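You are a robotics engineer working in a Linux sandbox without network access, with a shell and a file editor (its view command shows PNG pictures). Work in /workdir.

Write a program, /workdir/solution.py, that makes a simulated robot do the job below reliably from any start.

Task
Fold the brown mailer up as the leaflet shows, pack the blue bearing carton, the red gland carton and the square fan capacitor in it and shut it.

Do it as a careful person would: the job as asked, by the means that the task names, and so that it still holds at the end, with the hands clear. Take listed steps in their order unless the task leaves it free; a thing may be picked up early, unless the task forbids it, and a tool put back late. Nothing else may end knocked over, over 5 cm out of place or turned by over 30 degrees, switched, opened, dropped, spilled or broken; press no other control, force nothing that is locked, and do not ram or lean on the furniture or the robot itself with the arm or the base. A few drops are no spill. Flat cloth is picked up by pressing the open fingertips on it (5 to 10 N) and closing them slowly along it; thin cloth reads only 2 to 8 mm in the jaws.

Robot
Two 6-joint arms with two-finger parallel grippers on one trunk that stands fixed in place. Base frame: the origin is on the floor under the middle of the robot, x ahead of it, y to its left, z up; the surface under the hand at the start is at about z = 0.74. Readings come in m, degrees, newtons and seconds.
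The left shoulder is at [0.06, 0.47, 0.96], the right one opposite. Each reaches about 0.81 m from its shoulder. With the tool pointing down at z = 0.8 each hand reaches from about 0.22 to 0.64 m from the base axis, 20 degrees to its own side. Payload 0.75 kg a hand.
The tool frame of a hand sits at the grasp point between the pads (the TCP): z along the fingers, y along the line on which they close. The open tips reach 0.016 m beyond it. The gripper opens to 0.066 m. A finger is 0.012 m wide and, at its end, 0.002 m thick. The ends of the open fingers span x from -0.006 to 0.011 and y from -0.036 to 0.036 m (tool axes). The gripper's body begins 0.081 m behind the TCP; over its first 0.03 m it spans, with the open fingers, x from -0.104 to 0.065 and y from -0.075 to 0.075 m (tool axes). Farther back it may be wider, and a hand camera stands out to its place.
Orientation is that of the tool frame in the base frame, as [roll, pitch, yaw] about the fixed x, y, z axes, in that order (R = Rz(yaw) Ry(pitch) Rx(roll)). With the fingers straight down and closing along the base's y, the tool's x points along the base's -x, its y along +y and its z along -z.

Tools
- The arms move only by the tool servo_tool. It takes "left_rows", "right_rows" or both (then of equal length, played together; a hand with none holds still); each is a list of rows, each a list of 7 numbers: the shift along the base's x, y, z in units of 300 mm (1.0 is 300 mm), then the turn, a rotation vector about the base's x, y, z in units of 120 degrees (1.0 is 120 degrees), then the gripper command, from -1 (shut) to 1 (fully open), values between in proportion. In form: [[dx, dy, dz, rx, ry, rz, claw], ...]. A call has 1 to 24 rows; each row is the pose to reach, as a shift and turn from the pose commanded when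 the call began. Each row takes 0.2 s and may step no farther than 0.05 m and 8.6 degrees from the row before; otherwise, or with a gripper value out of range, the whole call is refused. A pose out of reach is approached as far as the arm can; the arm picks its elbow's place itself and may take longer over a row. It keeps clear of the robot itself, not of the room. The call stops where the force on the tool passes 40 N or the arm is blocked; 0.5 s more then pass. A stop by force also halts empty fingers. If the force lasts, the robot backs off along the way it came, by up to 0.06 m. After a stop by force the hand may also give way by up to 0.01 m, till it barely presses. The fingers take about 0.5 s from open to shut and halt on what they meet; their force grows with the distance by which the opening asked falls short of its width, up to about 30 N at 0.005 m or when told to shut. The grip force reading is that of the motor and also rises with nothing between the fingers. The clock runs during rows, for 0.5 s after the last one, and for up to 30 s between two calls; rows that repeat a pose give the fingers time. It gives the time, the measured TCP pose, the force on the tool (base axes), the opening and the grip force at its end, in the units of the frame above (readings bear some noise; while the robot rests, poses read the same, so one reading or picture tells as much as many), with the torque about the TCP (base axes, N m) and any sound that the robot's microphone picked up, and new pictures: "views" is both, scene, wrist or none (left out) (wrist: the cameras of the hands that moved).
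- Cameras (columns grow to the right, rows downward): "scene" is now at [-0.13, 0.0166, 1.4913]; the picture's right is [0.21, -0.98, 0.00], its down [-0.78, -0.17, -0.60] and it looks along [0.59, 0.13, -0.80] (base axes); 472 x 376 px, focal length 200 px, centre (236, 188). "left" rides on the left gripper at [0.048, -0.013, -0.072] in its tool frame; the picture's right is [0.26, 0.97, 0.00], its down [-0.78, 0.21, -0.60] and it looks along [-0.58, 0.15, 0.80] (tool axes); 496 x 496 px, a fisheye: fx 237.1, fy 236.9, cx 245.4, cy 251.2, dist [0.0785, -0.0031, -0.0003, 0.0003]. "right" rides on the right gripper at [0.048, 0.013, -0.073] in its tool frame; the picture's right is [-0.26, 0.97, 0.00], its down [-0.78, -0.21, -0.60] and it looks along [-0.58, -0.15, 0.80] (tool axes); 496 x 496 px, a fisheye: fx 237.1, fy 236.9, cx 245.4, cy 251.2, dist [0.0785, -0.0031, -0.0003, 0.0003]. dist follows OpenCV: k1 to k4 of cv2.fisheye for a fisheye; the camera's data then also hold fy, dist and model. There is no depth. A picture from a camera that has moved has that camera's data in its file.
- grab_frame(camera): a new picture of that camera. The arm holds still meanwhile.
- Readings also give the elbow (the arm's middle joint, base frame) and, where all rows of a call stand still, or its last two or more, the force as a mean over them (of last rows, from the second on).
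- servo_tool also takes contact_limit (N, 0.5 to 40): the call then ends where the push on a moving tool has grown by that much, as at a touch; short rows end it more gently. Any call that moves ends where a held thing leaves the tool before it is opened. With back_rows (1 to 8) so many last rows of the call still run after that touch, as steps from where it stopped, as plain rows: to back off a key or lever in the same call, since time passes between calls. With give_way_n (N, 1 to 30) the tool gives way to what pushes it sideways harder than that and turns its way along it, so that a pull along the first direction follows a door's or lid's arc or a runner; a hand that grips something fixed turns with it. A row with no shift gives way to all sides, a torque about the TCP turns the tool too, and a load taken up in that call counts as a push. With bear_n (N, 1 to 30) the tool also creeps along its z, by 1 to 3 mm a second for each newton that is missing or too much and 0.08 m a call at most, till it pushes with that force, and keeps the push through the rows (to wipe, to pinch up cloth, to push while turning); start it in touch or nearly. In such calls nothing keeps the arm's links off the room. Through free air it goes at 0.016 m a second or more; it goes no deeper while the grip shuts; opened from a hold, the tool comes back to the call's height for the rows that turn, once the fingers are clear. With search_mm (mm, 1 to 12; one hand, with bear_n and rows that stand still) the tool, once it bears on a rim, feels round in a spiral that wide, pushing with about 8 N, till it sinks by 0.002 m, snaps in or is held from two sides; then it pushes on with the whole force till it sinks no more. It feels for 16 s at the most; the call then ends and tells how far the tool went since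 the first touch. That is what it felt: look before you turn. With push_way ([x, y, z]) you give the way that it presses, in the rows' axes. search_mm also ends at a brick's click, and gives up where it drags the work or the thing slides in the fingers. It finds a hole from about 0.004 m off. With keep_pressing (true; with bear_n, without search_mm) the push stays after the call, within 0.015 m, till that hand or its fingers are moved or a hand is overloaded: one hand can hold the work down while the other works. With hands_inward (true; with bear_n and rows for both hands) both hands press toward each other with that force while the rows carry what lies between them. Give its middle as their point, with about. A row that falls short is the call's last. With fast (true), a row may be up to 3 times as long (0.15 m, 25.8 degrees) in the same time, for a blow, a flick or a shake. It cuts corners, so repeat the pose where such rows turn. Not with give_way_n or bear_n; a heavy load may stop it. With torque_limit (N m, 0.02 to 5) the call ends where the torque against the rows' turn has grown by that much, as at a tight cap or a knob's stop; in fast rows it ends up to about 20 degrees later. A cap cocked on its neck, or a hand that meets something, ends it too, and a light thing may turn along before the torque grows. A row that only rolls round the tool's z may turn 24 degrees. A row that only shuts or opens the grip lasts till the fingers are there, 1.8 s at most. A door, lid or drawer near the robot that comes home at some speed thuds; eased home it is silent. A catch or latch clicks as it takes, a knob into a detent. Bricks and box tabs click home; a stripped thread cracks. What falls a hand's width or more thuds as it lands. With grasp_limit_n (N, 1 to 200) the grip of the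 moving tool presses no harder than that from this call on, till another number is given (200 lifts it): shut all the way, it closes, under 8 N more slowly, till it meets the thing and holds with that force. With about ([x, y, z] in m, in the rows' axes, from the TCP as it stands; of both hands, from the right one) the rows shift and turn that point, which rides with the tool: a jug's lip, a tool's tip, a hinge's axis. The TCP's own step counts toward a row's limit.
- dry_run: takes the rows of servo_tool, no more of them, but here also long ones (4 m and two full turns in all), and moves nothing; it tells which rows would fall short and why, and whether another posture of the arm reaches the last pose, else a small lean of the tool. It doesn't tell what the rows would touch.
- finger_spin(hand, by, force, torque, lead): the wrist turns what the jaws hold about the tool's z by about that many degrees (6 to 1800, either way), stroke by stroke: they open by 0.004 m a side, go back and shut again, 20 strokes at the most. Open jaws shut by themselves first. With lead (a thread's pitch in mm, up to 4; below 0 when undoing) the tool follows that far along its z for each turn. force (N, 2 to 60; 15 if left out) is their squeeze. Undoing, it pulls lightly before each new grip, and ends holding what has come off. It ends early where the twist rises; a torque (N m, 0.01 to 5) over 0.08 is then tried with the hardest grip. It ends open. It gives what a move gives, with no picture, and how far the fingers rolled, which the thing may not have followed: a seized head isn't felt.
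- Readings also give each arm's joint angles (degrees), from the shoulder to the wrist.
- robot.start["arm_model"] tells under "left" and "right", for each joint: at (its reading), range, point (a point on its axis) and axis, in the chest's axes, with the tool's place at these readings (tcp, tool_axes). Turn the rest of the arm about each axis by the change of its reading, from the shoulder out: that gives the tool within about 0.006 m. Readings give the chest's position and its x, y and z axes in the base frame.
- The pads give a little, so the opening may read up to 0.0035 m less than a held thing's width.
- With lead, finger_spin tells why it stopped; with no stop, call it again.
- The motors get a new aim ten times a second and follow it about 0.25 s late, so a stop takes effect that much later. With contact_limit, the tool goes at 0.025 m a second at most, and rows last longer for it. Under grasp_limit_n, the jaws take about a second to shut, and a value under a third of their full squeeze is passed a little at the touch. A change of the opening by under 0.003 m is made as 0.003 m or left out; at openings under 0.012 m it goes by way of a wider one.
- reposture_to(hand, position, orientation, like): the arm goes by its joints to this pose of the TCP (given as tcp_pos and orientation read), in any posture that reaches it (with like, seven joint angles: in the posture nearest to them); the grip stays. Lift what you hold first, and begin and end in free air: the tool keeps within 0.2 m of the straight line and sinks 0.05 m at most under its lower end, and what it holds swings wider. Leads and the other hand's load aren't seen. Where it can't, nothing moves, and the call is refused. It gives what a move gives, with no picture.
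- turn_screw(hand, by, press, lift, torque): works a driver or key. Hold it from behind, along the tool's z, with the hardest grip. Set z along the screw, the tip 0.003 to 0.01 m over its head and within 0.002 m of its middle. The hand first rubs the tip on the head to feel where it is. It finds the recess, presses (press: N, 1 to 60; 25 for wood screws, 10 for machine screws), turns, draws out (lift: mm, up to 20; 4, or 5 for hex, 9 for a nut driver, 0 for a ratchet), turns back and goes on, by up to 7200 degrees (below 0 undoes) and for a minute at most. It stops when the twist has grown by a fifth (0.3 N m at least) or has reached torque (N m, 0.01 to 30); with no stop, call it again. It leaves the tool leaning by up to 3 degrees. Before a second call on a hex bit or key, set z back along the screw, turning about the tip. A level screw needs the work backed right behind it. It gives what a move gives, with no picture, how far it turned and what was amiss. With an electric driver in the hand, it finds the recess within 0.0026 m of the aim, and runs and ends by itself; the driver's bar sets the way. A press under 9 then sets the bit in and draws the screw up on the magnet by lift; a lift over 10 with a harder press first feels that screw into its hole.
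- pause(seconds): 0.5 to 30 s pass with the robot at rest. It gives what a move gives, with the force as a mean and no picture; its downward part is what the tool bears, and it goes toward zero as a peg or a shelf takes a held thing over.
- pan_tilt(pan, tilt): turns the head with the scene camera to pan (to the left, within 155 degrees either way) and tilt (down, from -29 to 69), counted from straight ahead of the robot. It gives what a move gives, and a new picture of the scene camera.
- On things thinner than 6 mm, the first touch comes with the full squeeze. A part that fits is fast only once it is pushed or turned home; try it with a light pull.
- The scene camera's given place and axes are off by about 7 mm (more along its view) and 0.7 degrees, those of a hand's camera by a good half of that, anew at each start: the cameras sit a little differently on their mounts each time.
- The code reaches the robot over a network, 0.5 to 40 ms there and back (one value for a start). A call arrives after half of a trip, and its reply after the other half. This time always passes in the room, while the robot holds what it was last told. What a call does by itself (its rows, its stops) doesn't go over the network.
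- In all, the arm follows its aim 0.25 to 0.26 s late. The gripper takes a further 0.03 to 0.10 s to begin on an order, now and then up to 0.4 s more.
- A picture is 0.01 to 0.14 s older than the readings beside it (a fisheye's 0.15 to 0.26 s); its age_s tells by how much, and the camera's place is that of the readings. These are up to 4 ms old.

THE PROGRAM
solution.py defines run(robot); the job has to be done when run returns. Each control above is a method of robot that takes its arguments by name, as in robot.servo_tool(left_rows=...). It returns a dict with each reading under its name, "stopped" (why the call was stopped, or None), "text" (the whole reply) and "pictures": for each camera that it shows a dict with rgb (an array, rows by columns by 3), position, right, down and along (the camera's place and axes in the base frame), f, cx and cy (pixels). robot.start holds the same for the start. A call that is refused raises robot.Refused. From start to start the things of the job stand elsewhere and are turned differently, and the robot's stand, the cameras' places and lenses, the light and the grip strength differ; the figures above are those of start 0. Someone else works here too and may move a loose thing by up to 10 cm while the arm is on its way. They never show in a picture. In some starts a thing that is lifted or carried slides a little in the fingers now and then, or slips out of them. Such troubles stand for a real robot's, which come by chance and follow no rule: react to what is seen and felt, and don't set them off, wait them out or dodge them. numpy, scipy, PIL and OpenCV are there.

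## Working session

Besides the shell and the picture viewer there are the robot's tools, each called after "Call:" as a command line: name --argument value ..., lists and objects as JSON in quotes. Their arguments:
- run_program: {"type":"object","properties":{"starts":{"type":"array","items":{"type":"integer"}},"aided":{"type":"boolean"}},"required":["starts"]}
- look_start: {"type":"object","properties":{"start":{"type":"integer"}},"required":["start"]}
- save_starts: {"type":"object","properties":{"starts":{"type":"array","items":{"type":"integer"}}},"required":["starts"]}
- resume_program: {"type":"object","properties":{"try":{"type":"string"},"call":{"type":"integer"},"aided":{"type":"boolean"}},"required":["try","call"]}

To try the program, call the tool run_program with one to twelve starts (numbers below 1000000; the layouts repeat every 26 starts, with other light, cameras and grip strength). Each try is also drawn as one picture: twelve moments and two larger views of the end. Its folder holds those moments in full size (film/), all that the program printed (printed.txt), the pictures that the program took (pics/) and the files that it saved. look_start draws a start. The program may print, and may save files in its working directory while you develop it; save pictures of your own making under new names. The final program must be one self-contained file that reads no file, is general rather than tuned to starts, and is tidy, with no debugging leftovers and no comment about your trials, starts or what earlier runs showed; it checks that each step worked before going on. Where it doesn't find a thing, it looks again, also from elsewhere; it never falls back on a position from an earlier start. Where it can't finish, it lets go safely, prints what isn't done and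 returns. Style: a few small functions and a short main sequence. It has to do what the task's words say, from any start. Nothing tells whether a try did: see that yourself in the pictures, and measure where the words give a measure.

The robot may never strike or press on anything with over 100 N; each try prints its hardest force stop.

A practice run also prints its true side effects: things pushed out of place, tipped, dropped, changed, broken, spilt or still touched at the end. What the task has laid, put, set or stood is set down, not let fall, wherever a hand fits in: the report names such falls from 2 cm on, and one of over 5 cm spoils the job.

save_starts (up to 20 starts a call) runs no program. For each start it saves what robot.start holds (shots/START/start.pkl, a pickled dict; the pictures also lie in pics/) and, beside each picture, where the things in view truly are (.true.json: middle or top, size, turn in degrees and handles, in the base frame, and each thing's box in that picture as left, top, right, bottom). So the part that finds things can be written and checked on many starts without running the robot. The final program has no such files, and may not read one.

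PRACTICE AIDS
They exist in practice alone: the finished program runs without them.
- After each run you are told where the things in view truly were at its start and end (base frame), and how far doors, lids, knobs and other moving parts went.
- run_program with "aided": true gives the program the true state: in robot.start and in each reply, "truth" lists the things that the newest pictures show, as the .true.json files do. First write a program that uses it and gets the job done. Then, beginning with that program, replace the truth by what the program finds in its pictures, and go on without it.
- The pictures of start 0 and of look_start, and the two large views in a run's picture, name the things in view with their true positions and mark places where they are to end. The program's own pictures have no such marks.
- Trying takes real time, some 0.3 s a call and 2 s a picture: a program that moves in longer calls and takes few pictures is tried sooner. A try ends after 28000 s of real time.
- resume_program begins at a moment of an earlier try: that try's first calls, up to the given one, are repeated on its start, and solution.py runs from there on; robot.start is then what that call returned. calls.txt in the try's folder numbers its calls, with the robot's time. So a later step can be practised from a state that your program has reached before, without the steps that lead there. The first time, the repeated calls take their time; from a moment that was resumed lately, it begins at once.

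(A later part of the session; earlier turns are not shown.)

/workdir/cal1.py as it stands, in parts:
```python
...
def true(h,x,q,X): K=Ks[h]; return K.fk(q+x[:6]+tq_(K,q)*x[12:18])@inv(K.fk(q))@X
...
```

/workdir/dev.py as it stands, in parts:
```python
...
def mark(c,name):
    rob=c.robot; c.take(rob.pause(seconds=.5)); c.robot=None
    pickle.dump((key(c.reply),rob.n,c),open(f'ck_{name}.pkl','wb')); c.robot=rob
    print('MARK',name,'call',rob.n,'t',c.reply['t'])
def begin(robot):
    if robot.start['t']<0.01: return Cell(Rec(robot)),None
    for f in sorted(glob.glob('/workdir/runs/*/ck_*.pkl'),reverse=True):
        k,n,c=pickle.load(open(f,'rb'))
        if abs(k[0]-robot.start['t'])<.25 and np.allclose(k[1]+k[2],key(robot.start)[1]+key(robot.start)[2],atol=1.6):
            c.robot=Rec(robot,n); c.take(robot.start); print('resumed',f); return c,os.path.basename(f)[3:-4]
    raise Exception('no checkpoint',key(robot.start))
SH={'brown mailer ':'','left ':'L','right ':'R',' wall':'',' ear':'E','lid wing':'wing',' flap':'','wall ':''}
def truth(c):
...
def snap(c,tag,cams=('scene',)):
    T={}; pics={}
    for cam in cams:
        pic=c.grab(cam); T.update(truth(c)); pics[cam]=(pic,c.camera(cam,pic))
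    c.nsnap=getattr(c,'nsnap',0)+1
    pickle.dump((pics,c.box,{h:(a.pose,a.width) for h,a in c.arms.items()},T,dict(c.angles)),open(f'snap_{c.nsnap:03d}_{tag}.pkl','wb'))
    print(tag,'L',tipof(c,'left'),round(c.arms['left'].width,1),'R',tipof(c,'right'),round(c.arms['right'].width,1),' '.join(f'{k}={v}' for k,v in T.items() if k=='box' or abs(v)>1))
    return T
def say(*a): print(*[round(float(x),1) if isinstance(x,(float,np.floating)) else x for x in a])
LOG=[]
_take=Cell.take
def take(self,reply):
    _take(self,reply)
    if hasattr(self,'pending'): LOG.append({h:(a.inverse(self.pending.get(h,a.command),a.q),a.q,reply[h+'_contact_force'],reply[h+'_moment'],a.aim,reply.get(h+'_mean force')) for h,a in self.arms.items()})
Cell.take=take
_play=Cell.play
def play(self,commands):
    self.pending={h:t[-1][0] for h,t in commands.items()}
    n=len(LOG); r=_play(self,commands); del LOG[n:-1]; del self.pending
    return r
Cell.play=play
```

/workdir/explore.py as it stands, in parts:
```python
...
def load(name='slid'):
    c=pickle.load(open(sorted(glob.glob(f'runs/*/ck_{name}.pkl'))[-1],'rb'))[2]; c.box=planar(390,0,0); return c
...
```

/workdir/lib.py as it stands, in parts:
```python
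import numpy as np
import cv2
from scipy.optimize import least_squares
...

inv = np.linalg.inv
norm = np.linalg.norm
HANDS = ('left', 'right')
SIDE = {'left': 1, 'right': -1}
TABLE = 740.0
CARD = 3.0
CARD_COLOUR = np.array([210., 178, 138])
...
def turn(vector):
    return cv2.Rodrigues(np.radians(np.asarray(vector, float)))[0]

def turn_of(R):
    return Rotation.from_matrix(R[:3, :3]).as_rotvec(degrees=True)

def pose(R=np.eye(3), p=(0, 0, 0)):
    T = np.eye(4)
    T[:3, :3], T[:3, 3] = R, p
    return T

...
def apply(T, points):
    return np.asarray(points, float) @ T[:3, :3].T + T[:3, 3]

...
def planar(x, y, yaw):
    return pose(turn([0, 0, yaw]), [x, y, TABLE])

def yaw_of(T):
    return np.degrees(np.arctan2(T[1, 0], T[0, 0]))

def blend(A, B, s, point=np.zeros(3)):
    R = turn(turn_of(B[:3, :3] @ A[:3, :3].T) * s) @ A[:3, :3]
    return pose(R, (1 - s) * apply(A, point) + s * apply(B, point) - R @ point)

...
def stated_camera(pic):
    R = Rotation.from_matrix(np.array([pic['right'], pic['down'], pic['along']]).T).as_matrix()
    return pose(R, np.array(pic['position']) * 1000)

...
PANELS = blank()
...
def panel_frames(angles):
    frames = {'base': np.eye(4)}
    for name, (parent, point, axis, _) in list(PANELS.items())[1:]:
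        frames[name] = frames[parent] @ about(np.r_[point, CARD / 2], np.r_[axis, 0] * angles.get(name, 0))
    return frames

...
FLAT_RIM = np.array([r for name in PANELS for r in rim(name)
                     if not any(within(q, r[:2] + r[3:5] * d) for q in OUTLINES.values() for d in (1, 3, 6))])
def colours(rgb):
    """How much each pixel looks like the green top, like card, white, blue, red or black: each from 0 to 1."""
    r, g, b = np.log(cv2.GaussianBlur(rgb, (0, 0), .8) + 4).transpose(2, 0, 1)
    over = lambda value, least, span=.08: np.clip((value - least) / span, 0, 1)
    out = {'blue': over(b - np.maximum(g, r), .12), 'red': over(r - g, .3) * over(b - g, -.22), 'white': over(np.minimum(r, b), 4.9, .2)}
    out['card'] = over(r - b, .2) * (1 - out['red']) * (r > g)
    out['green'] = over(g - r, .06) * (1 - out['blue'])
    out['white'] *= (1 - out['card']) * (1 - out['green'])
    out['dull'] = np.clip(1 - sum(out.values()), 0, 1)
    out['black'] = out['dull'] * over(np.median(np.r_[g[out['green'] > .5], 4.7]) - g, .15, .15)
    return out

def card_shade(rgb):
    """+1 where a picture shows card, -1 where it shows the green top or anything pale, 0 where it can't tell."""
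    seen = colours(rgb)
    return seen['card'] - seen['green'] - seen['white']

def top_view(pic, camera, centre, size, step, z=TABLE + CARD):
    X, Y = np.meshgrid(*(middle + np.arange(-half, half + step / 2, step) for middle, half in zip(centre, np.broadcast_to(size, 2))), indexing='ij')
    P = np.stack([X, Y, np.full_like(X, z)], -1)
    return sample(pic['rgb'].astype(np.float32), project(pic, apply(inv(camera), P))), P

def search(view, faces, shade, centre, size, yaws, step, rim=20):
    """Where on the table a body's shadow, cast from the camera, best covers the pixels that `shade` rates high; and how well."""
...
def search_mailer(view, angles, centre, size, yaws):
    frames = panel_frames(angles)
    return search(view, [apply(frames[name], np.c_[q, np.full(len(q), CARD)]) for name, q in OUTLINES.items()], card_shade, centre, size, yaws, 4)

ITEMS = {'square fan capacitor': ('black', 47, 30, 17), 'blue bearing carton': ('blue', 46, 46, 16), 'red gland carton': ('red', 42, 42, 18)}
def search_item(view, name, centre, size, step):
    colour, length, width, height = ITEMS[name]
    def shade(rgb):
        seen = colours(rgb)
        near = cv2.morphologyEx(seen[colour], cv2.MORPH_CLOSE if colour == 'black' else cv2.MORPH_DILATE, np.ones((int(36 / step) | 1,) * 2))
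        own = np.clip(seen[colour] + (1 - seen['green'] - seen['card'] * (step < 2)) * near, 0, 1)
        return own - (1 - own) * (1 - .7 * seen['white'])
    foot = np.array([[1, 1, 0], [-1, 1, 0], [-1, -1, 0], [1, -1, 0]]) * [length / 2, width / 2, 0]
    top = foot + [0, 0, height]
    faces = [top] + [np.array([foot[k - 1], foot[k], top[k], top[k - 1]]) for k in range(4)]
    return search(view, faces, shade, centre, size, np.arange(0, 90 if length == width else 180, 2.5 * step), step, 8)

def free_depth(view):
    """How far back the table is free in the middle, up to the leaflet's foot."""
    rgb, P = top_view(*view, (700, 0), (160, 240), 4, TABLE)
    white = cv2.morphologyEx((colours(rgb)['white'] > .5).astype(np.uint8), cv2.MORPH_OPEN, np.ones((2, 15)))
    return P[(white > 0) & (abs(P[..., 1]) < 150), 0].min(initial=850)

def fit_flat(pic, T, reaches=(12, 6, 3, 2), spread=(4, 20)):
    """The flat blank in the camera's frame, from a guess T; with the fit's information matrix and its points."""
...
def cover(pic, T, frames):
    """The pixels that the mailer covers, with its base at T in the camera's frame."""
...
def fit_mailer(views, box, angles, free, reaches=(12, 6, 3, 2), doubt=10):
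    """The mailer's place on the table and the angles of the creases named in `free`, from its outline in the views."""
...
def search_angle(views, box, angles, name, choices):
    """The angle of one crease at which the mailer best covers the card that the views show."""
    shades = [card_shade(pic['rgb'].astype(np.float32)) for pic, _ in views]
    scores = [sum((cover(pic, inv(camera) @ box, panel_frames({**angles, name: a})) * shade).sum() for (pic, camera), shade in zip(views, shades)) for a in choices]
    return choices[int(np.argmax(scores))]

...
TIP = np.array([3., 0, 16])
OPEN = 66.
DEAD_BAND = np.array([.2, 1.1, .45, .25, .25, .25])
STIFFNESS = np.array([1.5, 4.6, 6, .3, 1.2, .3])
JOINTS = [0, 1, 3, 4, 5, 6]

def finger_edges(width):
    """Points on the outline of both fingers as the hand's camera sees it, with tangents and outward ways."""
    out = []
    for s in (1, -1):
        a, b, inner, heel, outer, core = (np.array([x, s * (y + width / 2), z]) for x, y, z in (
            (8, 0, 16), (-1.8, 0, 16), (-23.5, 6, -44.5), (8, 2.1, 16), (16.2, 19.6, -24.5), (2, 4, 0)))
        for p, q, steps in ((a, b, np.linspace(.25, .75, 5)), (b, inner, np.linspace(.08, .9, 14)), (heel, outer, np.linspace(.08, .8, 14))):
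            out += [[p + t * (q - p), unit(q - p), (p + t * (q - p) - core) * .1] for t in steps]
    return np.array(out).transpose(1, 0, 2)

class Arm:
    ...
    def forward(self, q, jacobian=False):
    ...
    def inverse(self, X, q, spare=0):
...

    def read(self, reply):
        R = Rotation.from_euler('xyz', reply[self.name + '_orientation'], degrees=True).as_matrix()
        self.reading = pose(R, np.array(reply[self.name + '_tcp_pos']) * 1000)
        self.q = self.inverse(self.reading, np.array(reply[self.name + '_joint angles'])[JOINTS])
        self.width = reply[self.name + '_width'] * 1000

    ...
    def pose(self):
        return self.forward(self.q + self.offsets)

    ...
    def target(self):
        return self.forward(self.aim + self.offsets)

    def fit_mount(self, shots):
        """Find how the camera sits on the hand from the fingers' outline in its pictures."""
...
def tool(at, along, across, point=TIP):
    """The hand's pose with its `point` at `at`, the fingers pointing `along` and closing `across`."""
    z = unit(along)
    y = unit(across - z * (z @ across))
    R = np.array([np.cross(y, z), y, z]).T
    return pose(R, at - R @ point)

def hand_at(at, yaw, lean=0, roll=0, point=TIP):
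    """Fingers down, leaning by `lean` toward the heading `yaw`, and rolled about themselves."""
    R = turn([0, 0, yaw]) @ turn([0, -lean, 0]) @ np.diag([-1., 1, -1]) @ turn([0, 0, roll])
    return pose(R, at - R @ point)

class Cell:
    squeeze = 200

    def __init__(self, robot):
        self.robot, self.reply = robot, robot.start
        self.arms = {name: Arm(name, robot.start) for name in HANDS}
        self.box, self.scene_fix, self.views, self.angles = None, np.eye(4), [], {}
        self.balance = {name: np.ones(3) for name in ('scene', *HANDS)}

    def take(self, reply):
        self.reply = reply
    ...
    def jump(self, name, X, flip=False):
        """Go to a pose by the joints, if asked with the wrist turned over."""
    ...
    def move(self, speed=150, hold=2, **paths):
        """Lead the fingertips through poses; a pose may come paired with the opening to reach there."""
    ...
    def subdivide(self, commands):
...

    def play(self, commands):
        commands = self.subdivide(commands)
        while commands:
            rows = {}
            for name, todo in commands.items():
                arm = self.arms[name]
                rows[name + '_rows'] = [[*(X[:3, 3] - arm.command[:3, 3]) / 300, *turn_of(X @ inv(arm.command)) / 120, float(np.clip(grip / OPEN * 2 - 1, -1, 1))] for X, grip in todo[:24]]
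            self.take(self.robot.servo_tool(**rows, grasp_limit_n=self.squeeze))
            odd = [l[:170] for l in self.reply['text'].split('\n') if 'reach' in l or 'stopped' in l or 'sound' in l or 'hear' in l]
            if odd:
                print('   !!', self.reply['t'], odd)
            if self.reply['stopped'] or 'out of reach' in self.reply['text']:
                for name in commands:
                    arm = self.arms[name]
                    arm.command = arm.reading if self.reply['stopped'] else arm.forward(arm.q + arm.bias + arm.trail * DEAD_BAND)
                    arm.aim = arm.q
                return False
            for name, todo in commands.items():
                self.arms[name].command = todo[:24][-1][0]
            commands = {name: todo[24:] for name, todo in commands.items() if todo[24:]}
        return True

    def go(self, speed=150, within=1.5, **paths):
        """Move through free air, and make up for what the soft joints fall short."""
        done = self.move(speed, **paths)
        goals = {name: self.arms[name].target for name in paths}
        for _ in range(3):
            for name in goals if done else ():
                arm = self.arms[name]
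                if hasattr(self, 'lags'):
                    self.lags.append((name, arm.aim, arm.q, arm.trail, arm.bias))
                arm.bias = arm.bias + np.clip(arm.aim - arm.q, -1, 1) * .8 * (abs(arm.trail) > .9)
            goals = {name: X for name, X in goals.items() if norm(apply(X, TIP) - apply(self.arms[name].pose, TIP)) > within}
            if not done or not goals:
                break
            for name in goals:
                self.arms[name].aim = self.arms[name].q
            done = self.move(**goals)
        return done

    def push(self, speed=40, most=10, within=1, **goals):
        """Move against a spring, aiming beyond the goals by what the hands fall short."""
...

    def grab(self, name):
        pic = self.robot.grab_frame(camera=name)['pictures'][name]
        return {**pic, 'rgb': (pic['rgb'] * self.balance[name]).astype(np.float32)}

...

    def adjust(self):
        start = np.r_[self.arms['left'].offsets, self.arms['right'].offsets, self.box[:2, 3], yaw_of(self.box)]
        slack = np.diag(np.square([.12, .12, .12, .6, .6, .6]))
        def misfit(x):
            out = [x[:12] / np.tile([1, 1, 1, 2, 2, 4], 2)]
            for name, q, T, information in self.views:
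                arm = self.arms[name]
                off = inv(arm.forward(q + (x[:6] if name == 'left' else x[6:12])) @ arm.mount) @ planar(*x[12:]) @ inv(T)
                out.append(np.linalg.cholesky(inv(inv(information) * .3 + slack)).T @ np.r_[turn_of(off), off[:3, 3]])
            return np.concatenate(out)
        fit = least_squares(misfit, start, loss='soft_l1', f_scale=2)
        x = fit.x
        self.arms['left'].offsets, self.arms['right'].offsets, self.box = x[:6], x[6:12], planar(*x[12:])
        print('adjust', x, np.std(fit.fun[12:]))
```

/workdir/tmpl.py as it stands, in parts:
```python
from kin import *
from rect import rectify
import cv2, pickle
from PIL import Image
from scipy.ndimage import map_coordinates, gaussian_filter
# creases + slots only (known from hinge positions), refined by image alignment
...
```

View /workdir/v/a.png

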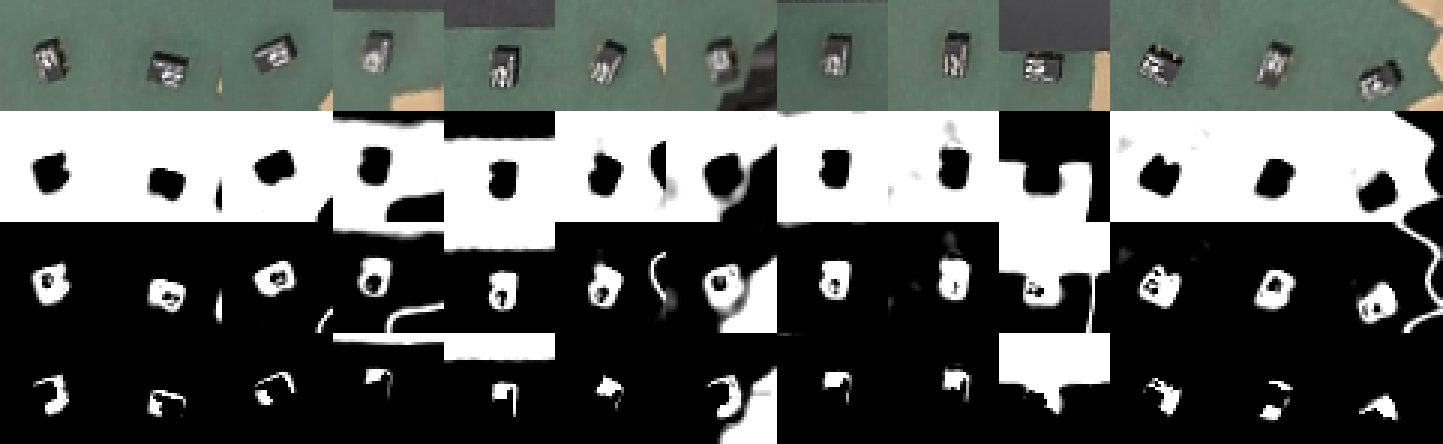

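```bash
cd /workdir && python3 - <<'E'
s=open('lib.py').read()
a=s.index("        near = cv2.morphologyEx"); b=s.index("    foot = np.array([[1, 1, 0]")
s=s[:a]+'''        near = lambda mask: cv2.dilate(cv2.blur(mask, (int(4 / step),) * 2), np.ones((int(40 / step) | 1,) * 2))
        own = (1 - seen['green'] - seen['card']) * near(seen[colour])
        if colour == 'black':
            own *= 1 - near(seen['red'] + seen['blue'])
        return own - (1 - own) * (1 - .7 * seen['white'])
'''+s[b:]
s=s.replace("'green'] = over(g - r, .06)","'green'] = over(g - r, .04)")
open('lib.py','w').write(s)
E
python3 t6.py | cut -d'|' -f3-
```

```text
 0.44 -19 | 0.47 [292. 762.] || 0.61 4 | 0.33 [-2.  1.] || 0.68 6 | 0.47 [ -8. -14.] 0.3
 0.40 46 | 0.47 [ 21. -18.] || 0.68 4 | 0.48 [24. -8.] || 0.56 -2 | 0.49 [ 11. -10.] 0.3
 0.56 -1 | 0.40 [229.  79.] || 0.83 1 | 0.50 [14.  9.] || 0.41 -8 | 0.40 [ 7. 11.] 0.2
 0.60 6 | 0.54 [ 20. -15.] || 0.86 -2 | 0.43 [12. 23.] || 0.60 -2 | 0.41 [ 3. 12.] 0.2
 0.63 -4 | 0.43 [391. 496.] || 0.81 -1 | 0.43 [-6. 12.] || 0.49 1 | 0.43 [-1. 16.] 0.2
 0.44 -4 | 0.37 [310. 220.] || 0.73 -4 | 0.45 [-4. 11.] || 0.68 -2 | 0.49 [0. 5.] 0.3
 0.63 2 | 0.43 [427. 667.] || 0.63 -2 | 0.52 [-23.   0.] || 0.54 -2 | 0.51 [ -5. -10.] 0.2
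 0.62 -4 | 0.46 [6. 1.] || 0.71 6 | 0.46 [-8.  5.] || 0.58 5 | 0.45 [-18.   0.] 0.3
 0.57 2 | 0.45 [21.  4.] || 0.70 2 | 0.41 [ 9. 11.] || 0.62 0 | 0.41 [ 6. 10.] 0.2
 0.29 79 | 0.45 [ 53. 103.] || 0.70 2 | 0.34 [16.  3.] || 0.52 2 | 0.44 [ 1. 11.] 0.2
 0.47 -4 | 0.50 [344. 634.] || 0.85 4 | 0.48 [ 8. -8.] || 0.53 1 | 0.49 [  3. -10.] 0.2
 0.49 2 | 0.42 [306. 715.] || 0.60 4 | 0.43 [10.  9.] || 0.67 0 | 0.43 [-5.  5.] 0.3
 0.38 2 | 0.46 [5. 0.] || 0.44 22 | 0.50 [-17.  -3.] || 0.29 -10 | 0.48 [-9.  9.] 0.4
 0.45 3 | 0.46 [474. 747.] || 0.88 -0 | 0.48 [10. -3.] || 0.67 -2 | 0.43 [ -2. -10.] 0.3
 0.55 6 | 0.45 [6. 6.] || 0.67 -1 | 0.48 [-9. 14.] || 0.60 -2 | 0.49 [-19.   9.] 0.3
 0.48 -6 | 0.50 [ -4. -15.] || 0.16 -9 | 0.39 [ 3. -4.] || 0.50 0 | 0.48 [-16. -25.] 0.3
 0.32 -69 | 0.52 [ 2. 14.] || 0.59 4 | 0.41 [-9. 26.] || 0.60 4 | 0.46 [-14.  14.] 0.3
 0.38 -7 | 0.46 [143. 322.] || 0.63 -1 | 0.48 [ 7. 12.] || 0.38 -23 | 0.50 [ 4. 12.] 0.3
 0.26 -2 | 0.49 [478. 597.] || 0.79 0 | 0.48 [ 10. -20.] || 0.54 1 | 0.59 [  5. -14.] 0.2
 0.67 -0 | 0.46 [ 31. -17.] || 0.46 -8 | 0.50 [30.  6.] || 0.48 -4 | 0.49 [18.  2.] 0.4
 0.54 10 | 0.52 [  1. -11.] || 0.67 -4 | 0.49 [5. 4.] || 0.51 -6 | 0.44 [ 0. 12.] 0.4
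 0.69 -0 | 0.48 [10.  8.] || 0.80 2 | 0.35 [ 2. 12.] || 0.35 2 | 0.44 [ 5. 21.] 0.3
 0.46 -6 | 0.54 [16. -5.] || 0.74 4 | 0.50 [6. 9.] || 0.73 0 | 0.49 [-2. 10.] 0.3
 0.61 4 | 0.51 [455. 708.] || 0.72 -4 | 0.40 [12.  1.] || 0.61 4 | 0.44 [10.  0.] 0.2
 0.49 -4 | 0.43 [ 26. -14.] || 0.58 -2 | 0.53 [31.  6.] || 0.58 -3 | 0.41 [17.  7.] 0.3
 0.45 -12 | 0.40 [-24.  -3.] || 0.83 -2 | 0.46 [-12.  -4.] || 0.71 4 | 0.44 [-19. -11.] 0.2
```

```bash
cd /workdir && cp job.py job_old2.py && python3 - <<'E'
s=open('lib.py').read()
s=s.replace("import numpy as np\nimport cv2","import re\n\nimport cv2\nimport numpy as np",1)
# arm helpers
s=s.replace('''    def read(self, reply):
        R = Rotation''','''    def solve(self, X):
        """Joint angles for a pose with the wrist as it is now and its roll within range, and whether they reach the pose with ease."""
        q = self.q + self.offsets
        for s in (.5, 1):
            q = self.inverse(blend(self.pose, X, s), q, -720)
        q[5] = (q[5] + 180) % 360 - 180
        spare = np.minimum(q - self.limits[:, 0], self.limits[:, 1] - q)
        return q, norm((self.forward(q) - X)[:3, 3]) < .5 and (spare > [5, 5, 20, 5, 5, 15]).all() and abs(q[4]) > 12

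    def read(self, reply):
        R = Rotation''')
a=s.index("    def play(self, commands):"); b=s.index("    def go(self")
s=s[:a]+'''    def play(self, commands):
        """Send the commands as rows; False if they were cut short."""
        for _ in range(40):
            commands, rows = self.subdivide(commands), {}
            for name, todo in commands.items():
                last = self.arms[name].command
                rows[name + '_rows'] = [[*(X[:3, 3] - last[:3, 3]) / 300, *turn_of(X @ inv(last)) / 120, float(np.clip(grip / OPEN * 2 - 1, -1, 1))] for X, grip in todo[:24]]
            self.take(self.robot.servo_tool(**rows, grasp_limit_n=self.squeeze))
            stopped, short = self.reply['stopped'], 'out of reach' in self.reply['text']
            let_go = re.search(r'row (\\d+).*held thing left', self.reply['text'])
            for name, todo in commands.items():
                arm = self.arms[name]
                arm.command = arm.reading if stopped else arm.forward(arm.q + arm.bias + arm.trail * DEAD_BAND) if short else todo[:24][-1][0]
            if (stopped or short) and (self.carrying or not let_go):
                for name in commands:
                    self.arms[name].aim = self.arms[name].q
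                return False
            commands = {name: todo[int(let_go[1]) - 1 if let_go else 24:] for name, todo in commands.items()}
            if not any(commands.values()):
                return True
        return False

    def swing(self, name, X, grip=None):
        """Go straight to a pose, turning the hand the way round that the wrist allows."""
        arm = self.arms[name]
        start, q = arm.target, arm.solve(X)[0]
        path = [(arm.forward(q * s + (1 - s) * (arm.aim + arm.offsets))[:3, :3], apply(blend(start, X, s, TIP), TIP)) for s in (.25, .5, .75)]
        return self.go(**{name: [(pose(R, p - R @ TIP), grip) for R, p in path] + [X]})

'''+s[b:]
s=s.replace("    squeeze = 200\n","    squeeze, carrying = 200, False\n")
s=s.replace('''                if hasattr(self, 'lags'):
                    self.lags.append((name, arm.aim, arm.q, arm.trail, arm.bias))
                arm.bias = arm.bias + np.clip(arm.aim - arm.q, -1, 1) * .8 * (abs(arm.trail) > .9)
''','''                arm.bias = np.clip(arm.bias + np.clip(arm.aim - arm.q, -1, 1) * .8 * (abs(arm.trail) > .9), -3, 3)
''')
a=s.index("    def grab(self, name):"); b=s.index("    def adjust(self")
s=s[:a]+'''    def view(self, name):
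        """A new picture, with its camera's pose."""
        pic = self.robot.grab_frame(camera=name)['pictures'][name]
        camera = stated_camera(pic) @ self.scene_fix if name == 'scene' else self.arms[name].pose @ self.arms[name].mount
        return {**pic, 'rgb': (pic['rgb'] * self.balance[name]).astype(np.float32)}, camera

    def rebalance(self, name, pic, T):
        """Take the colour cast out of a camera's later pictures, by the colour that the flat blank has in this one."""
        card = (cv2.erode(cover(pic, T, panel_frames({})), np.ones((5, 5))) > 0) & (card_shade(pic['rgb']) > .5)
        self.balance[name] = self.balance[name] * CARD_COLOUR / np.median(pic['rgb'][card], 0)

    def look(self, hands=(), free=(), search={}):
        """Bring the mailer's place, and the creases named, up to date; tells how far the mailer was from where it was thought to be."""
        before, scene, views = self.box, self.view('scene'), [self.view(name) for name in hands]
        (_, here), (there, elsewhere) = (search_mailer(scene, self.angles, self.box[:2, 3], size, yaw_of(self.box) + yaws)
                                         for size, yaws in ((12, np.arange(-3, 4, 3)), (140, np.arange(-32, 33, 4))))
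        box = fit_mailer([scene], there if elsewhere > here + .04 else self.box, self.angles, free, (4, 3, 2))[0]
        if not hands or apart(box, self.box) > 4:
            self.box = box
        for name, choices in search.items():
            self.angles[name] = search_angle(views + [scene], self.box, self.angles, name, choices)
        if hands:
            self.box, self.angles, self.count = fit_mailer(views, self.box, self.angles, [*free, *search])
        return apart(before, self.box)

    def survey(self):
        """Look at the flat blank from several stations and fit the joints' zero errors to what is seen."""
        middle, sightings = np.array([np.clip(self.box[0, 3], 320, 360), self.box[1, 3] / 3, TABLE]), []
        for k, (at, yaw, lean, roll) in enumerate(STATIONS):
            self.go(within=30, **{name: (hand_at(middle + np.multiply(at, [1, s, 1]), s * yaw, lean, s * roll), OPEN) for name, s in SIDE.items()})
            for name, arm in self.arms.items():
                pic, camera = self.view(name)
                if k == 0:
                    arm.fit_mount([(pic, arm.width)])
                    camera = arm.pose @ arm.mount
                guess, _ = search_mailer((pic, camera), {}, self.box[:2, 3], 60, yaw_of(self.box) + np.arange(-10, 11, 2))
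                T, information, count = fit_flat(pic, inv(camera) @ guess)
                say(name, count)
                if count > 60:
                    if not any(other[0] == name for other in sightings):
                        self.rebalance(name, pic, T)
                    sightings.append((name, arm.q, T, information))
        return min(sum(other[0] == name for other in sightings) for name in HANDS) >= 3 and self.adjust(sightings) < 2

    def align_scene(self):
        """Fit the scene camera's mounting to the flat blank, whose place the hands have measured."""
        pic, camera = self.view('scene')
        T = fit_flat(pic, inv(camera) @ self.box, (9, 5, 3, 2), (1.5, 4))[0]
        self.scene_fix = self.scene_fix @ inv(camera) @ self.box @ inv(T)

'''+s[b:]
s=s.replace("def adjust(self):","def adjust(self, sightings):").replace("in self.views:","in sightings:").replace("        print('adjust', x, np.std(fit.fun[12:]))","        say('adjust', x, np.std(fit.fun[12:]))\n        return np.std(fit.fun[12:])")
s=s.replace("self.box, self.scene_fix, self.views, self.angles = None, np.eye(4), [], {}","self.box, self.scene_fix, self.angles, self.items = None, np.eye(4), {}, {}")
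s=s.replace("def blend(A","""def apart(A, B):
    return norm((A - B)[:3, 3]) + norm(turn_of(A @ inv(B))) * 1.5

def blend(A""")
s=s.replace("JOINTS = [0, 1, 3, 4, 5, 6]\n","""JOINTS = [0, 1, 3, 4, 5, 6]
STATIONS = [([50, 150, 160], -30, -15, 0), ([-10, 150, 105], -60, 0, 0), ([100, 170, 100], -100, 0, 0),
            ([10, 140, 80], -100, 45, 0), ([70, 150, 80], -10, -15, 0), ([40, 130, 80], -80, 10, -60)]
""")
s=s.replace("inv = np.linalg.inv","def say(*a): print(*[round(float(x),1) if isinstance(x,(float,np.floating)) else x for x in a])\ninv = np.linalg.inv",1)
open('lib.py','w').write(s)

s=open('dev.py').read()
s=s.replace("pic=c.grab(cam); T.update(truth(c)); pics[cam]=(pic,c.camera(cam,pic))","pics[cam]=c.view(cam); T.update(truth(c))")
a=s.index("def say("); s=s[:a]+'''_take=Cell.take
def take(self,reply):
    _take(self,reply)
    odd=[l[:150] for l in reply['text'].split('\\n') if 'out of reach' in l or l.startswith('stopped') or 'sound' in l or 'hear' in l]
    if odd: print('   !!',reply['t'],odd)
Cell.take=take
_look=Cell.look
def short(n):
    for a,b in SH.items(): n=n.replace(a,b)
    return n
def look(c,*a,**k):
    d=_look(c,*a,**k); T=truth(c); b=T.pop('box',None)
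    e=np.r_[c.box[:2,3]-np.array(b[0][:2])*1000,yaw_of(c.box)-b[1]] if b else ''
    say('look',*[h[0] for h in (a[0] if a else ())],'n',getattr(c,'count',0),'moved',d,np.r_[c.box[:2,3],yaw_of(c.box)],'err',e,' '.join(f'{short(n)}={v:.0f}/{T.get(short(n),"?")}' for n,v in c.angles.items() if abs(v-T.get(short(n),v))>3))
    return d
Cell.look=look
def item_truth(c,name):
    for t in c.robot.truth or []:
        if t['name']==name: return np.r_[np.array(t['centre'])*1000,t['yaw'],t['tilt']]
'''
open('dev.py','w').write(s)
E
cat > job.py <<'E'
from dev import *
OTHER = {'left': 'right', 'right': 'left'}
UP = np.array([0, 0, 1.])
WALLS = {'front': -1, 'back': 1}
BENCH = 390.0

class Stuck(Exception):
    pass

# ---------------------------------------------------------------- poses by the mailer

def each(path):
    return {hand: path(hand) for hand in HANDS}

def raised(X, height):
    return pose(p=height * UP) @ X

def backed(X, length):
    return X @ pose(p=[0, 0, -length])

def finger(width=OPEN):
    """The tip of the finger that lies lowest when a hand leans in from its side; with a negative width, the other one."""
    return TIP + [0, width / 2, 0]

def place(c, hand, at, lean=0, heading=90, roll=-90, point=TIP, tilt=0):
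    """A hand's pose by the mailer's axes, mirrored for the right hand; at heading 90 it leans in from its own side, at 0 from the front."""
    s = SIDE[hand]
    R = hand_at(np.zeros(3), -heading * s, lean, roll * s)[:3, :3] @ turn([0, -tilt, 0])
    return c.box @ pose(R, np.multiply(at, [1, s, 1]) - R @ (point * [1, s, 1]))

def where(c, hand, point=TIP):
    s = SIDE[hand]
    return apply(inv(c.box) @ c.arms[hand].pose, point * [1, s, 1]) * [1, s, 1]

def on_panel(c, hand, name, u, w, off=0, **angles):
    """Where a point of the blank's underside gets to, by the hand's mirrored axes, with the creases at these angles."""
    s, full = SIDE[hand], lambda key: key if key in PANELS else f'{hand} {key}'.replace('_', ' ')
    frames = panel_frames({**c.angles, **{full(key): angle for key, angle in angles.items()}})
    return apply(frames[full(name)], [u, s * w, -off]) * [1, s, 1]

def side_arc(u, hinge, radius, angle):
    a = np.radians(angle)
    return np.array([u, hinge + radius * np.cos(a), CARD / 2 + radius * np.sin(a)])

def stand_by(c, hand):
    c.move(**{hand: place(c, hand, [-60, 200, 130], 35)})

def lookout(hand):
    return hand_at([330, 460 * SIDE[hand], TABLE + 220], -20 * SIDE[hand])

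def withdraw(c):
    c.move(250, **each(lambda hand: (lookout(hand), OPEN)))

def press(c, hand, force):
    c.arms[hand].load = -force * UP
    c.move(hold=4, **{hand: (None, None)})

# ---------------------------------------------------------------- finding the blank and making room

def find_blank(c):
    """Find the flat blank and calibrate both arms and the scene camera on it."""
    for hand in HANDS:
        c.jump(hand, lookout(hand))
    for pan in (0, 0, 20, -20):
        c.take(c.robot.pan_tilt(pan=pan, tilt=54))
        scene = c.view('scene')
        c.box, score = search_mailer(scene, {}, np.array([380, 0]), 280, np.arange(-60, 61, 3))
        say('blank', score, c.box[:2, 3], yaw_of(c.box))
        if score > .25:
            c.rebalance('scene', scene[0], inv(scene[1]) @ c.box)
            surveyed = c.survey()
            withdraw(c)
            if surveyed:
                return c.align_scene()
    raise Stuck('the flat mailer was not found')

def slide(c, x):
    """Drag the mailer with two fingertips to the middle of the table, square to the robot."""
    goal = planar(x, 0, 0)
    for _ in range(4):
        if apart(c.box, goal) < 14:
            return
        u, shift = np.interp(c.box[0, 3], [260, 380], [40, -10]), np.clip(c.box[1, 3] / 2, -90, 90)
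        both = lambda box, z: each(lambda hand: box @ inv(c.box) @ place(c, hand, [u, 130 - shift * SIDE[hand], z], 25))
        c.move(**{hand: (X, 0) for hand, X in both(c.box, 70).items()})
        c.go(**both(c.box, 10))
        if c.look(HANDS) < 12:
            c.move(30, 0, **both(c.box, 2))
            for arm in c.arms.values():
                arm.load = -5 * UP
            c.move(**both(c.box, 2))
            c.move(60, **each(lambda hand: [both(blend(c.box, goal, s), 2)[hand] for s in (.25, .5, .75, 1)]))
            for arm in c.arms.values():
                arm.load = np.zeros(3)
            c.box = goal
        c.move(**each(lambda hand: [raised(c.arms[hand].target, z) for z in (0, 10, 80)]))
        c.look(HANDS)
    if apart(c.box, goal) > 40:
        raise Stuck('the mailer would not slide into place')

# ---------------------------------------------------------------- handling the items

def spot_item(c, name):
    """Find an item roughly: from the scene camera, else from the hands' cameras."""
    sightings = []
    for camera in ('scene', *HANDS):
        size, y = (640, 0) if camera == 'scene' else (300, 400 * SIDE[camera])
        sightings.append(search_item(c.view(camera), name, np.array([460, y]), (280, size), 4))
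        say('spot', name, camera, sightings[-1][1] * 100, sightings[-1][0][:2, 3], item_truth(c, name))
        if sightings[-1][1] > .38:
            break
    return max(sightings, key=lambda sighting: sighting[1])[0]

def grasps(c, hand, name, leans):
    """Ways to hold an item by two of its sides, each as the hand's pose in the item's frame; the best first."""
    arm, item, found = c.arms[hand], c.items[name], []
    others = [other[:3, 3] for key, other in c.items.items() if key != name]
    for yaw in range(90, 450, 90 if ITEMS[name][1] == ITEMS[name][2] else 180):
        for lean in leans:
            hold = hand_at([0, 0, 4.5], yaw, lean)
            (q, easy), (_, easy_above) = arm.solve(item @ hold), arm.solve(item @ backed(hold, 60))
            body = apply(item @ hold, BODY)
            crowded = sum(norm(apply(item @ hold, finger(w)) - other) < 48 for other in others for w in (OPEN, -OPEN))
            if easy and easy_above and not ((body[:, 0] < 185) & (body[:, 2] < TABLE + 105)).any():
                found.append((abs(lean) + abs(q[5]) / 10 + 50 * crowded, hold))
    return [hold for _, hold in sorted(found, key=lambda pair: pair[0])]

def close_in(c, name):
    """Bring the nearer hand over an item and measure its place from there; tells which hand."""
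    for attempt in range(6):
        hand = HANDS[int(c.items[name][1, 3] < 0)]
        holds = grasps(c, hand, name, LEANS)
        if holds:
            c.swing(hand, c.items[name] @ backed(holds[0], 70), OPEN)
            seen, score = search_item(c.view(hand), name, c.items[name][:2, 3], 50, 1)
            say('close', name, score * 100, seen[:2, 3], yaw_of(seen), item_truth(c, name))
            snap(c, 'item', [hand])
            if score > .5:
                shift, c.items[name] = norm((seen - c.items[name])[:3, 3]), seen
                if shift < 25:
                    return hand
                continue
        c.swing(hand, lookout(hand))
        c.items[name] = spot_item(c, name)
    raise Stuck(f'the {name} was not found within reach')

def pick(c, hand, name, hold):
    """Take an item up a little; tells the hand's pose in the item's frame, or None if it isn't held."""
    arm, width = c.arms[hand], ITEMS[name][1]
    c.swing(hand, c.items[name] @ backed(hold, 50), OPEN)
    seen, score = search_item(c.view(hand), name, c.items[name][:2, 3], 16, 1)
    say('pick', name, score * 100, seen[:2, 3], yaw_of(seen), item_truth(c, name))
    if score < .5:
        return None
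    period = 90 if width == ITEMS[name][2] else 180
    item = c.items[name] = planar(*seen[:2, 3], yaw_of(c.items[name]) + (yaw_of(seen @ inv(c.items[name])) + period / 2) % period - period / 2)
    c.go(80, **{hand: item @ backed(hold, 24)})
    c.move(50, **{hand: item @ hold})
    say('down', apply(inv(item) @ arm.pose, TIP))
    if arm.pose[2, 3] < arm.target[2, 3] + 5:
        c.squeeze = 18
        c.move(hold=5, **{hand: (None, 0)})
        say('grip', arm.width)
        if abs(arm.width - width + 1) < 4:
            c.carrying = True
            held = inv(item) @ arm.pose
            c.move(80, **{hand: raised(item @ hold, 26)})
            if abs(arm.width - width + 1) < 4:
                return held
    release(c, hand, OPEN)

def release(c, hand, width):
    c.squeeze, c.carrying = 200, False
    c.move(hold=3, **{hand: (None, width)})
    c.move(**{hand: backed(c.arms[hand].target, 70)})

def in_the_way(c, p, x):
    """Whether a point of the table lies where the hands will work, or where the blank will pass on its way there."""
    swept = np.vstack([apply(blend(c.box, planar(x, 0, 0), s), FLAT_RIM[::3, :3]) for s in np.linspace(.15, 1, 7)])
    return abs(p[1]) < (415 if abs(p[0] - BENCH) < 105 else 335) or norm(swept[:, :2] - p[:2], axis=1).min() < 48

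def parking(c, hand, name, hold, scene, x):
    """The free spot nearest to the hand's side of the work, where it can set the item down."""
    rgb, P = top_view(*scene, (430, 450 * SIDE[hand]), (220, 200), 5, TABLE)
    bare = (colours(rgb)['green'] > .1) | (norm(P - c.items[name][:3, 3], axis=2) < 50)
    room = cv2.distanceTransform(bare.astype(np.uint8), cv2.DIST_L2, 5)[8:-8:2, 8:-8:2] * 5
    spots = P[8:-8:2, 8:-8:2].reshape(-1, 3)
    for k in np.argsort(norm(spots[:, :2] - [400, 440 * SIDE[hand]], axis=1) + 20 * np.maximum(65 - room.ravel(), 0)):
        spot = planar(*spots[k, :2], yaw_of(c.items[name]))
        if not in_the_way(c, spots[k], x) and c.arms[hand].solve(spot @ hold)[1]:
            return spot

def park(c, name, x):
    """Carry an item, low over the table, to a free spot beside the work."""
    for _ in range(6):
        scene = c.view('scene')
        hand = close_in(c, name)
        for hold in grasps(c, hand, name, LEANS):
            spot = parking(c, hand, name, hold, scene, x)
            if spot is not None:
                break
        else:
            break
        held = pick(c, hand, name, hold)
        if held is not None:
            c.move(120, **{hand: raised(spot @ held, 26)})
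            if abs(c.arms[hand].width - ITEMS[name][1] + 1) < 4:
                c.move(50, **{hand: raised(spot @ held, .5)})
            c.items[name] = c.arms[hand].pose @ inv(held)
            c.items[name] = planar(*c.items[name][:2, 3], yaw_of(c.items[name]))
            release(c, hand, OPEN)
            close_in(c, name)
        c.swing(hand, lookout(hand))
        if held is not None and not in_the_way(c, c.items[name][:3, 3] + [0, 12 * SIDE[hand], 0], x):
            return
    raise Stuck(f'the {name} could not be moved out of the way')

def make_room(c):
    """Clear the items from the work and lay the blank there, short of the leaflet."""
    x = np.clip(free_depth(c.view('scene')) - 305, 290, BENCH)
    c.items = {name: spot_item(c, name) for name in ITEMS}
    for name in sorted(ITEMS, key=lambda name: -abs(c.items[name][1, 3])):
        if in_the_way(c, c.items[name][:3, 3] - [0, 10 * np.sign(c.items[name][1, 3]), 0], x):
            park(c, name, x)
    mark(c, 'parked')
    c.look()
    slide(c, x)
    c.survey()

# ---------------------------------------------------------------- folding

def pry_up(c, hand, name, u, edge, angle, tilt=0):
    """Press one finger on the card, shut the other on a flap's edge, and tip the hand over."""
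    arm, gap = c.arms[hand], 3
    corner = np.array([5. * (tilt > 0), 0, 0])
    at = lambda z, a=0, width=OPEN: place(c, hand, [u, edge + gap - OPEN, z], 1.8 - a, point=finger(-width) + corner, tilt=tilt)
    c.move(**{hand: (at(70), OPEN)})
    for force in (14, 16, 18, 18):
        c.go(**{hand: (at(12), OPEN)})
        c.look([hand])
        c.go(40, .7, **{hand: at(6)})
        c.move(20, 0, **{hand: at(2.5)})
        arm.contact = finger(-OPEN * arm.side) + corner
        press(c, hand, force)
        c.squeeze, arm.grip = 4, 0
        c.move(hold=6, **{hand: at(2.5, 0, OPEN - gap)})
        say('shut', arm.width, where(c, hand, finger(-arm.width) + corner), where(c, hand, finger(arm.width) + corner))
        for a in (3, 12, angle):
            if arm.width > 55:
                c.move(**{hand: at(2.5, a, arm.width)})
        say('tipped', arm.width, where(c, hand, finger(-arm.width) + corner), where(c, hand, finger(arm.width) + corner), c.reply[hand + '_contact_force'])
        lifted = arm.width > 50
        c.squeeze, arm.grip, arm.load = 200, OPEN if lifted else arm.width, np.zeros(3)
        c.move(hold=5, **{hand: (None, None)})
        c.move(**{hand: [raised(arm.target, 20), (at(70), OPEN)]})
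        arm.contact = TIP
        if lifted:
            c.angles[name] = .55 * angle - 5
            return stand_by(c, hand)
    raise Stuck(f'the {name} would not lift')

def ear_grip(c, hand, wall, angle, depth=10, radius=42):
    """The pose that holds an ear near its crease, from the side, when its wall stands at `angle`."""
    s, ear = SIDE[hand], f'{hand} {wall} ear'
    along = hand_at(np.zeros(3), -90 * s, 45 + angle / 45 + 12 * (wall == 'back') * np.sin(np.radians(angle)))[:3, 2]
    bend = np.degrees(np.arctan(panel_frames({wall: angle})[wall][:3, 2] @ along / (s * along[1])))
    c.angles.update({wall: angle, ear: bend})
    E = panel_frames(c.angles)[ear]
    return c.box @ tool(apply(E, [WALLS[wall] * (56.5 + radius), s * (95 + depth), CARD / 2]), along, -s * E[:3, 2])

def pinch_ears(c, wall):
    at = lambda hand, r, a, width, z=0: (place(c, hand, side_arc((98.5 - 6 * (r > 30)) * WALLS[wall], 95, r, a) + z * UP, 45 + 10 * (a < 20), point=finger(width)), width)
    c.move(**each(lambda hand: at(hand, 75, 0, OPEN, 60)))
    c.go(**each(lambda hand: at(hand, 66, 0, OPEN, 8)))
    c.look(HANDS, [f'{hand} {wall} ear' for hand in HANDS])
    c.go(40, **each(lambda hand: at(hand, 58, 0, OPEN, 3)))
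    c.move(60, **each(lambda hand: [at(hand, 41, 6, OPEN), at(hand, 41, 35, 40), at(hand, 24, 33, 16)]))
    snap(c, 'fork', HANDS)
    c.move(40, **each(lambda hand: (ear_grip(c, hand, wall, 0), 12)))
    c.move(hold=4, **each(lambda hand: (None, 0)))
    snap(c, 'pinch', HANDS)

def roll_wall(c, wall, most=158):
    flip = lambda: [c.jump(hand, place(c, hand, [60, 220, 130], 50), True) for hand in HANDS if wall == 'back']
    flip()
    pinch_ears(c, wall)
    arc = lambda a, b: each(lambda hand: [ear_grip(c, hand, wall, t) for t in np.linspace(a, b, int(abs(b - a) / 9) + 2)[1:]])
    c.move(**arc(0, 150))
    say(c.push(most=6, **each(lambda hand: ear_grip(c, hand, wall, most))))
    snap(c, 'press', ('scene', 'left'))
    c.move(**arc(most, 84))
    c.move(hold=3, **each(lambda hand: (None, 24)))
    c.move(**each(lambda hand: backed(c.arms[hand].target, 70)))
    c.look(HANDS, [wall, *(f'{hand} {wall} ear' for hand in HANDS)])
    snap(c, 'free', ('scene', 'left'))
    c.move(**each(lambda hand: place(c, hand, [60 * WALLS[wall], 240, 130], 50)))
    flip()

def fold_wall(c, wall):
    for hand in HANDS:
        pry_up(c, hand, f'{hand} {wall} ear', 80 * WALLS[wall], 147.3, 33, tilt=30 * (wall == 'back'))
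    mark(c, wall + 'pried')
    roll_wall(c, wall)

def hold_down(c, hand, u, w, lean=20, force=12, **how):
    c.move(**{hand: (place(c, hand, [u, w, 90], lean, **how), 0)})
    c.go(**{hand: place(c, hand, [u, w, 8], lean, **how)})
    c.move(30, 0, **{hand: place(c, hand, [u, w, 2.5], lean, **how)})
    press(c, hand, force)

def ear_poke(c, hand, wall, bend, out=38, up=0):
    at = on_panel(c, hand, wall + ' ear', WALLS[wall] * 84, 95 + out, 2, **{wall + '_ear': bend})
    return place(c, hand, at + up * UP, np.interp(bend, [0, 90], [55, 49]), tilt=np.interp(bend, [0, 110], [4, 13]))

def sweep_ear(c, hand, wall, most=138):
    c.move(**{hand: (ear_poke(c, hand, wall, -25, 75, 15), 0)})
    c.go(**{hand: ear_poke(c, hand, wall, -28, 42)})
    c.move(100, **{hand: [ear_poke(c, hand, wall, b) for b in np.linspace(-10, most, 11)]})
    c.move(**{hand: [ear_poke(c, hand, wall, b) for b in (110, 80, 50, 35)] + [ear_poke(c, hand, wall, 20, 75, 15)]})
    c.angles[f'{hand} {wall} ear'] = .555 * most - 5

def side_grip(c, hand, outer, fold, reach, lean=None, width=None, low=42):
    """The upper fingertip on the inner wall and the lower one on the outer wall, or as near to it as `lean` and `width` allow."""
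    angles = dict(outer=outer, top=fold / 2, inner=fold / 2)
    upper = on_panel(c, hand, 'inner', 0, 168.2 + reach, **angles)
    lower = on_panel(c, hand, 'outer', 0, 98.2 + min(low, upper[2] - 4), **angles)
    if lean is None:
        lean, width = np.degrees(np.arctan2(upper[2] - lower[2], lower[1] - upper[1])), norm(upper - lower)
    return place(c, hand, upper, lean, point=finger(-width), tilt=np.interp(lean, [5, 45], [24, 4])), width

def side_path(c, hand):
    return [side_grip(c, hand, *a) for a in (
        (2, 6, 52, 45, 0), (10, 14, 46, 45, 0), (30, 26, 42, 47, 0), (45, 36, 40, 49, 20), (60, 50, 38, 50, 50), (75, 68, 38, 46, 52),
        (89, 90, 38), (91, 112, 38), (91, 135, 38), (91, 155, 38), (90, 170, 38), (90, 180, 38))]
E
python3 - <<'E'
s=open('/workdir/lib.py').read()
s=s.replace("def finger_edges","BODY = np.array([[x, y, z] for x, y, z in ((30, 76, -72), (30, -76, -72), (-38, 76, -72), (-38, -76, -72), (66, 0, -70), (-113, 22, -94), (-113, -22, -94))])\nLEANS = (0, 12, -12, 25, -25, 38)\n\ndef finger_edges")
open('/workdir/lib.py','w').write(s)
E
cat > solution.py <<'E'
import sys; sys.path.insert(0,'/workdir')
from job import *
def run(robot):
    c,at=begin(robot)
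    find_blank(c)
    c.look()
    make_room(c)
    c.look(HANDS)
    mark(c,'slid')
E
cat > t8.py <<'E'
import pickle,json,glob,numpy as np,time
from job import *
for k in range(26):
    st=pickle.load(open(f'shots/{k}/start.pkl','rb'))
    t=json.load(open(glob.glob(f'/workdir/shots/{k}/pics/*scene*.true.json')[0])); t={x['name']:x for x in (t if isinstance(t,list) else t.get('things',t))}
    class R: start=st
    c=Cell(R); m=t['brown mailer']; c.box=planar(m['centre'][0]*1000,m['centre'][1]*1000,m['yaw']+90)
    for h,a in c.arms.items(): a.q=a.aim=a.inverse(lookout(h),a.q)
    c.items={n:planar(t[n]['centre'][0]*1000,t[n]['centre'][1]*1000,t[n]['yaw']) for n in ITEMS}
    pic=st['pictures']['scene']; pic['rgb']=pic['rgb'].astype(np.float32); scene=(pic,stated_camera(pic)); x=np.clip(free_depth(scene)-305,290,390)
    out=f'{k} x{x:.0f}'; t0=time.time()
    for n in ITEMS:
        h=HANDS[int(c.items[n][1,3]<0)]; G=grasps(c,h,n,LEANS); way=in_the_way(c,c.items[n][:3,3],x)
        out+=f' | {n[:3]} {len(G)} {np.degrees(np.arccos(-G[0][2,2])) if G else -1:.0f}'
        if way and G:
            sp=parking(c,h,n,G[0],scene,x); out+=f' -> {sp[:2,3] if sp is not None else None}'
        else: out+=f' pack {len(grasps(c,h,n,[-25 if n[0]=="s" else -8]))}'
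    print(out,round(time.time()-t0,1))
print(c.arms['left'].limits.T)
E
python3 t8.py
```

```text
0 x371 | squ 12 0 -> [ 400. -440.] | blu 13 0 -> [400. 440.] | red 22 0 pack 4 0.4
1 x390 | squ 12 0 -> [ 400. -440.] | blu 16 0 -> [500. 390.] | red 15 0 -> [500. 390.] 0.6
2 x315 | squ 12 0 -> [ 400. -440.] | blu 23 0 -> [400. 440.] | red 22 0 -> [400. 450.] 0.4
3 x327 | squ 5 0 -> [ 400. -440.] | blu 17 0 pack 3 | red 17 0 -> [400. 490.] 0.4
4 x367 | squ 3 0 -> [ 400. -440.] | blu 20 0 -> [400. 440.] | red 17 0 -> [400. 440.] 0.4
5 x390 | squ 1 25 -> [ 330. -470.] | blu 15 0 pack 3 | red 19 0 -> [400. 440.] 0.4
6 x359 | squ 9 0 -> [ 400. -440.] | blu 7 0 -> [400. 440.] | red 20 0 -> [400. 440.] 0.4
7 x351 | squ 12 0 -> [ 400. -440.] | blu 10 0 pack 2 | red 23 0 -> [400. 440.] 0.4
8 x331 | squ 10 0 pack 2 | blu 24 0 -> [400. 440.] | red 16 0 -> [400. 440.] 0.4
9 x390 | squ 4 0 -> [ 400. -440.] | blu 23 0 -> [400. 440.] | red 16 0 -> [400. 440.] 0.4
10 x339 | squ 12 0 -> [ 400. -440.] | blu 16 0 -> [400. 440.] | red 18 0 -> [400. 440.] 0.4
11 x379 | squ 7 0 -> [ 400. -440.] | blu 17 0 pack 4 | red 22 0 -> [350. 500.] 0.4
12 x390 | squ 12 0 -> [ 400. -440.] | blu 1 38 -> [400. 440.] | red 22 0 -> [400. 440.] 0.5
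13 x347 | squ 3 12 pack 1 | blu 16 0 pack 3 | red 17 0 -> [400. 440.] 0.4
14 x390 | squ 11 0 -> [ 290. -450.] | blu 14 0 -> [400. 440.] | red 15 0 pack 3 0.4
15 x371 | squ 12 0 -> [ 400. -440.] | blu 17 0 -> [400. 440.] | red 7 12 -> [400. 420.] 0.5
16 x390 | squ 11 0 -> [ 320. -440.] | blu 15 0 pack 3 | red 9 0 pack 2 0.4
17 x390 | squ 12 0 -> [ 320. -440.] | blu 15 0 pack 3 | red 16 0 pack 3 0.4
18 x339 | squ 6 0 -> [ 500. -350.] | blu 22 0 -> [400. 440.] | red 18 0 -> [400. 440.] 1.8
19 x355 | squ 12 0 -> [ 400. -460.] | blu 17 0 -> [370. 460.] | red 20 0 -> [370. 440.] 0.4
20 x390 | squ 12 0 -> [ 400. -440.] | blu 23 0 pack 4 | red 16 0 pack 3 0.4
21 x387 | squ 7 0 -> [ 380. -440.] | blu 24 0 -> [430. 480.] | red 14 0 pack 3 0.4
22 x390 | squ 12 0 -> [ 400. -440.] | blu 17 0 -> [400. 440.] | red 20 0 pack 4 0.4
23 x339 | squ 2 12 pack 1 | blu 20 0 -> [400. 440.] | red 5 12 -> [400. 440.] 0.4
24 x355 | squ 4 0 -> [ 400. -460.] | blu 2 12 -> [400. 420.] | red 16 0 -> [400. 420.] 0.5
25 x307 | squ 9 0 -> [ 400. -440.] | blu 24 0 -> [400. 440.] | red 20 0 pack 4 0.4
[[-175. -104.    2. -175. -105. -175.]
 [ 175.   70.  178.  175.  126.  175.]]
```

```bash
cd /workdir && python3 - <<'E'
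s=open('job.py').read()
s=s.replace("""            if easy and easy_above and not""","""            crowded += ((body[:, 0] > c.depth - 15) & (abs(body[:, 1]) < 330)).any()
            if easy and easy_above and not""")
s=s.replace("""    x = np.clip(free_depth(c.view('scene')) - 305, 290, BENCH)
""","""    c.depth = free_depth(c.view('scene'))
    x = np.clip(c.depth - 305, 290, BENCH)
""")
open('job.py','w').write(s)
E
sed -i 's/x=np.clip(free_depth(scene)-305/c.depth=free_depth(scene); x=np.clip(c.depth-305/' t8.py
```

```text
(no output)
```

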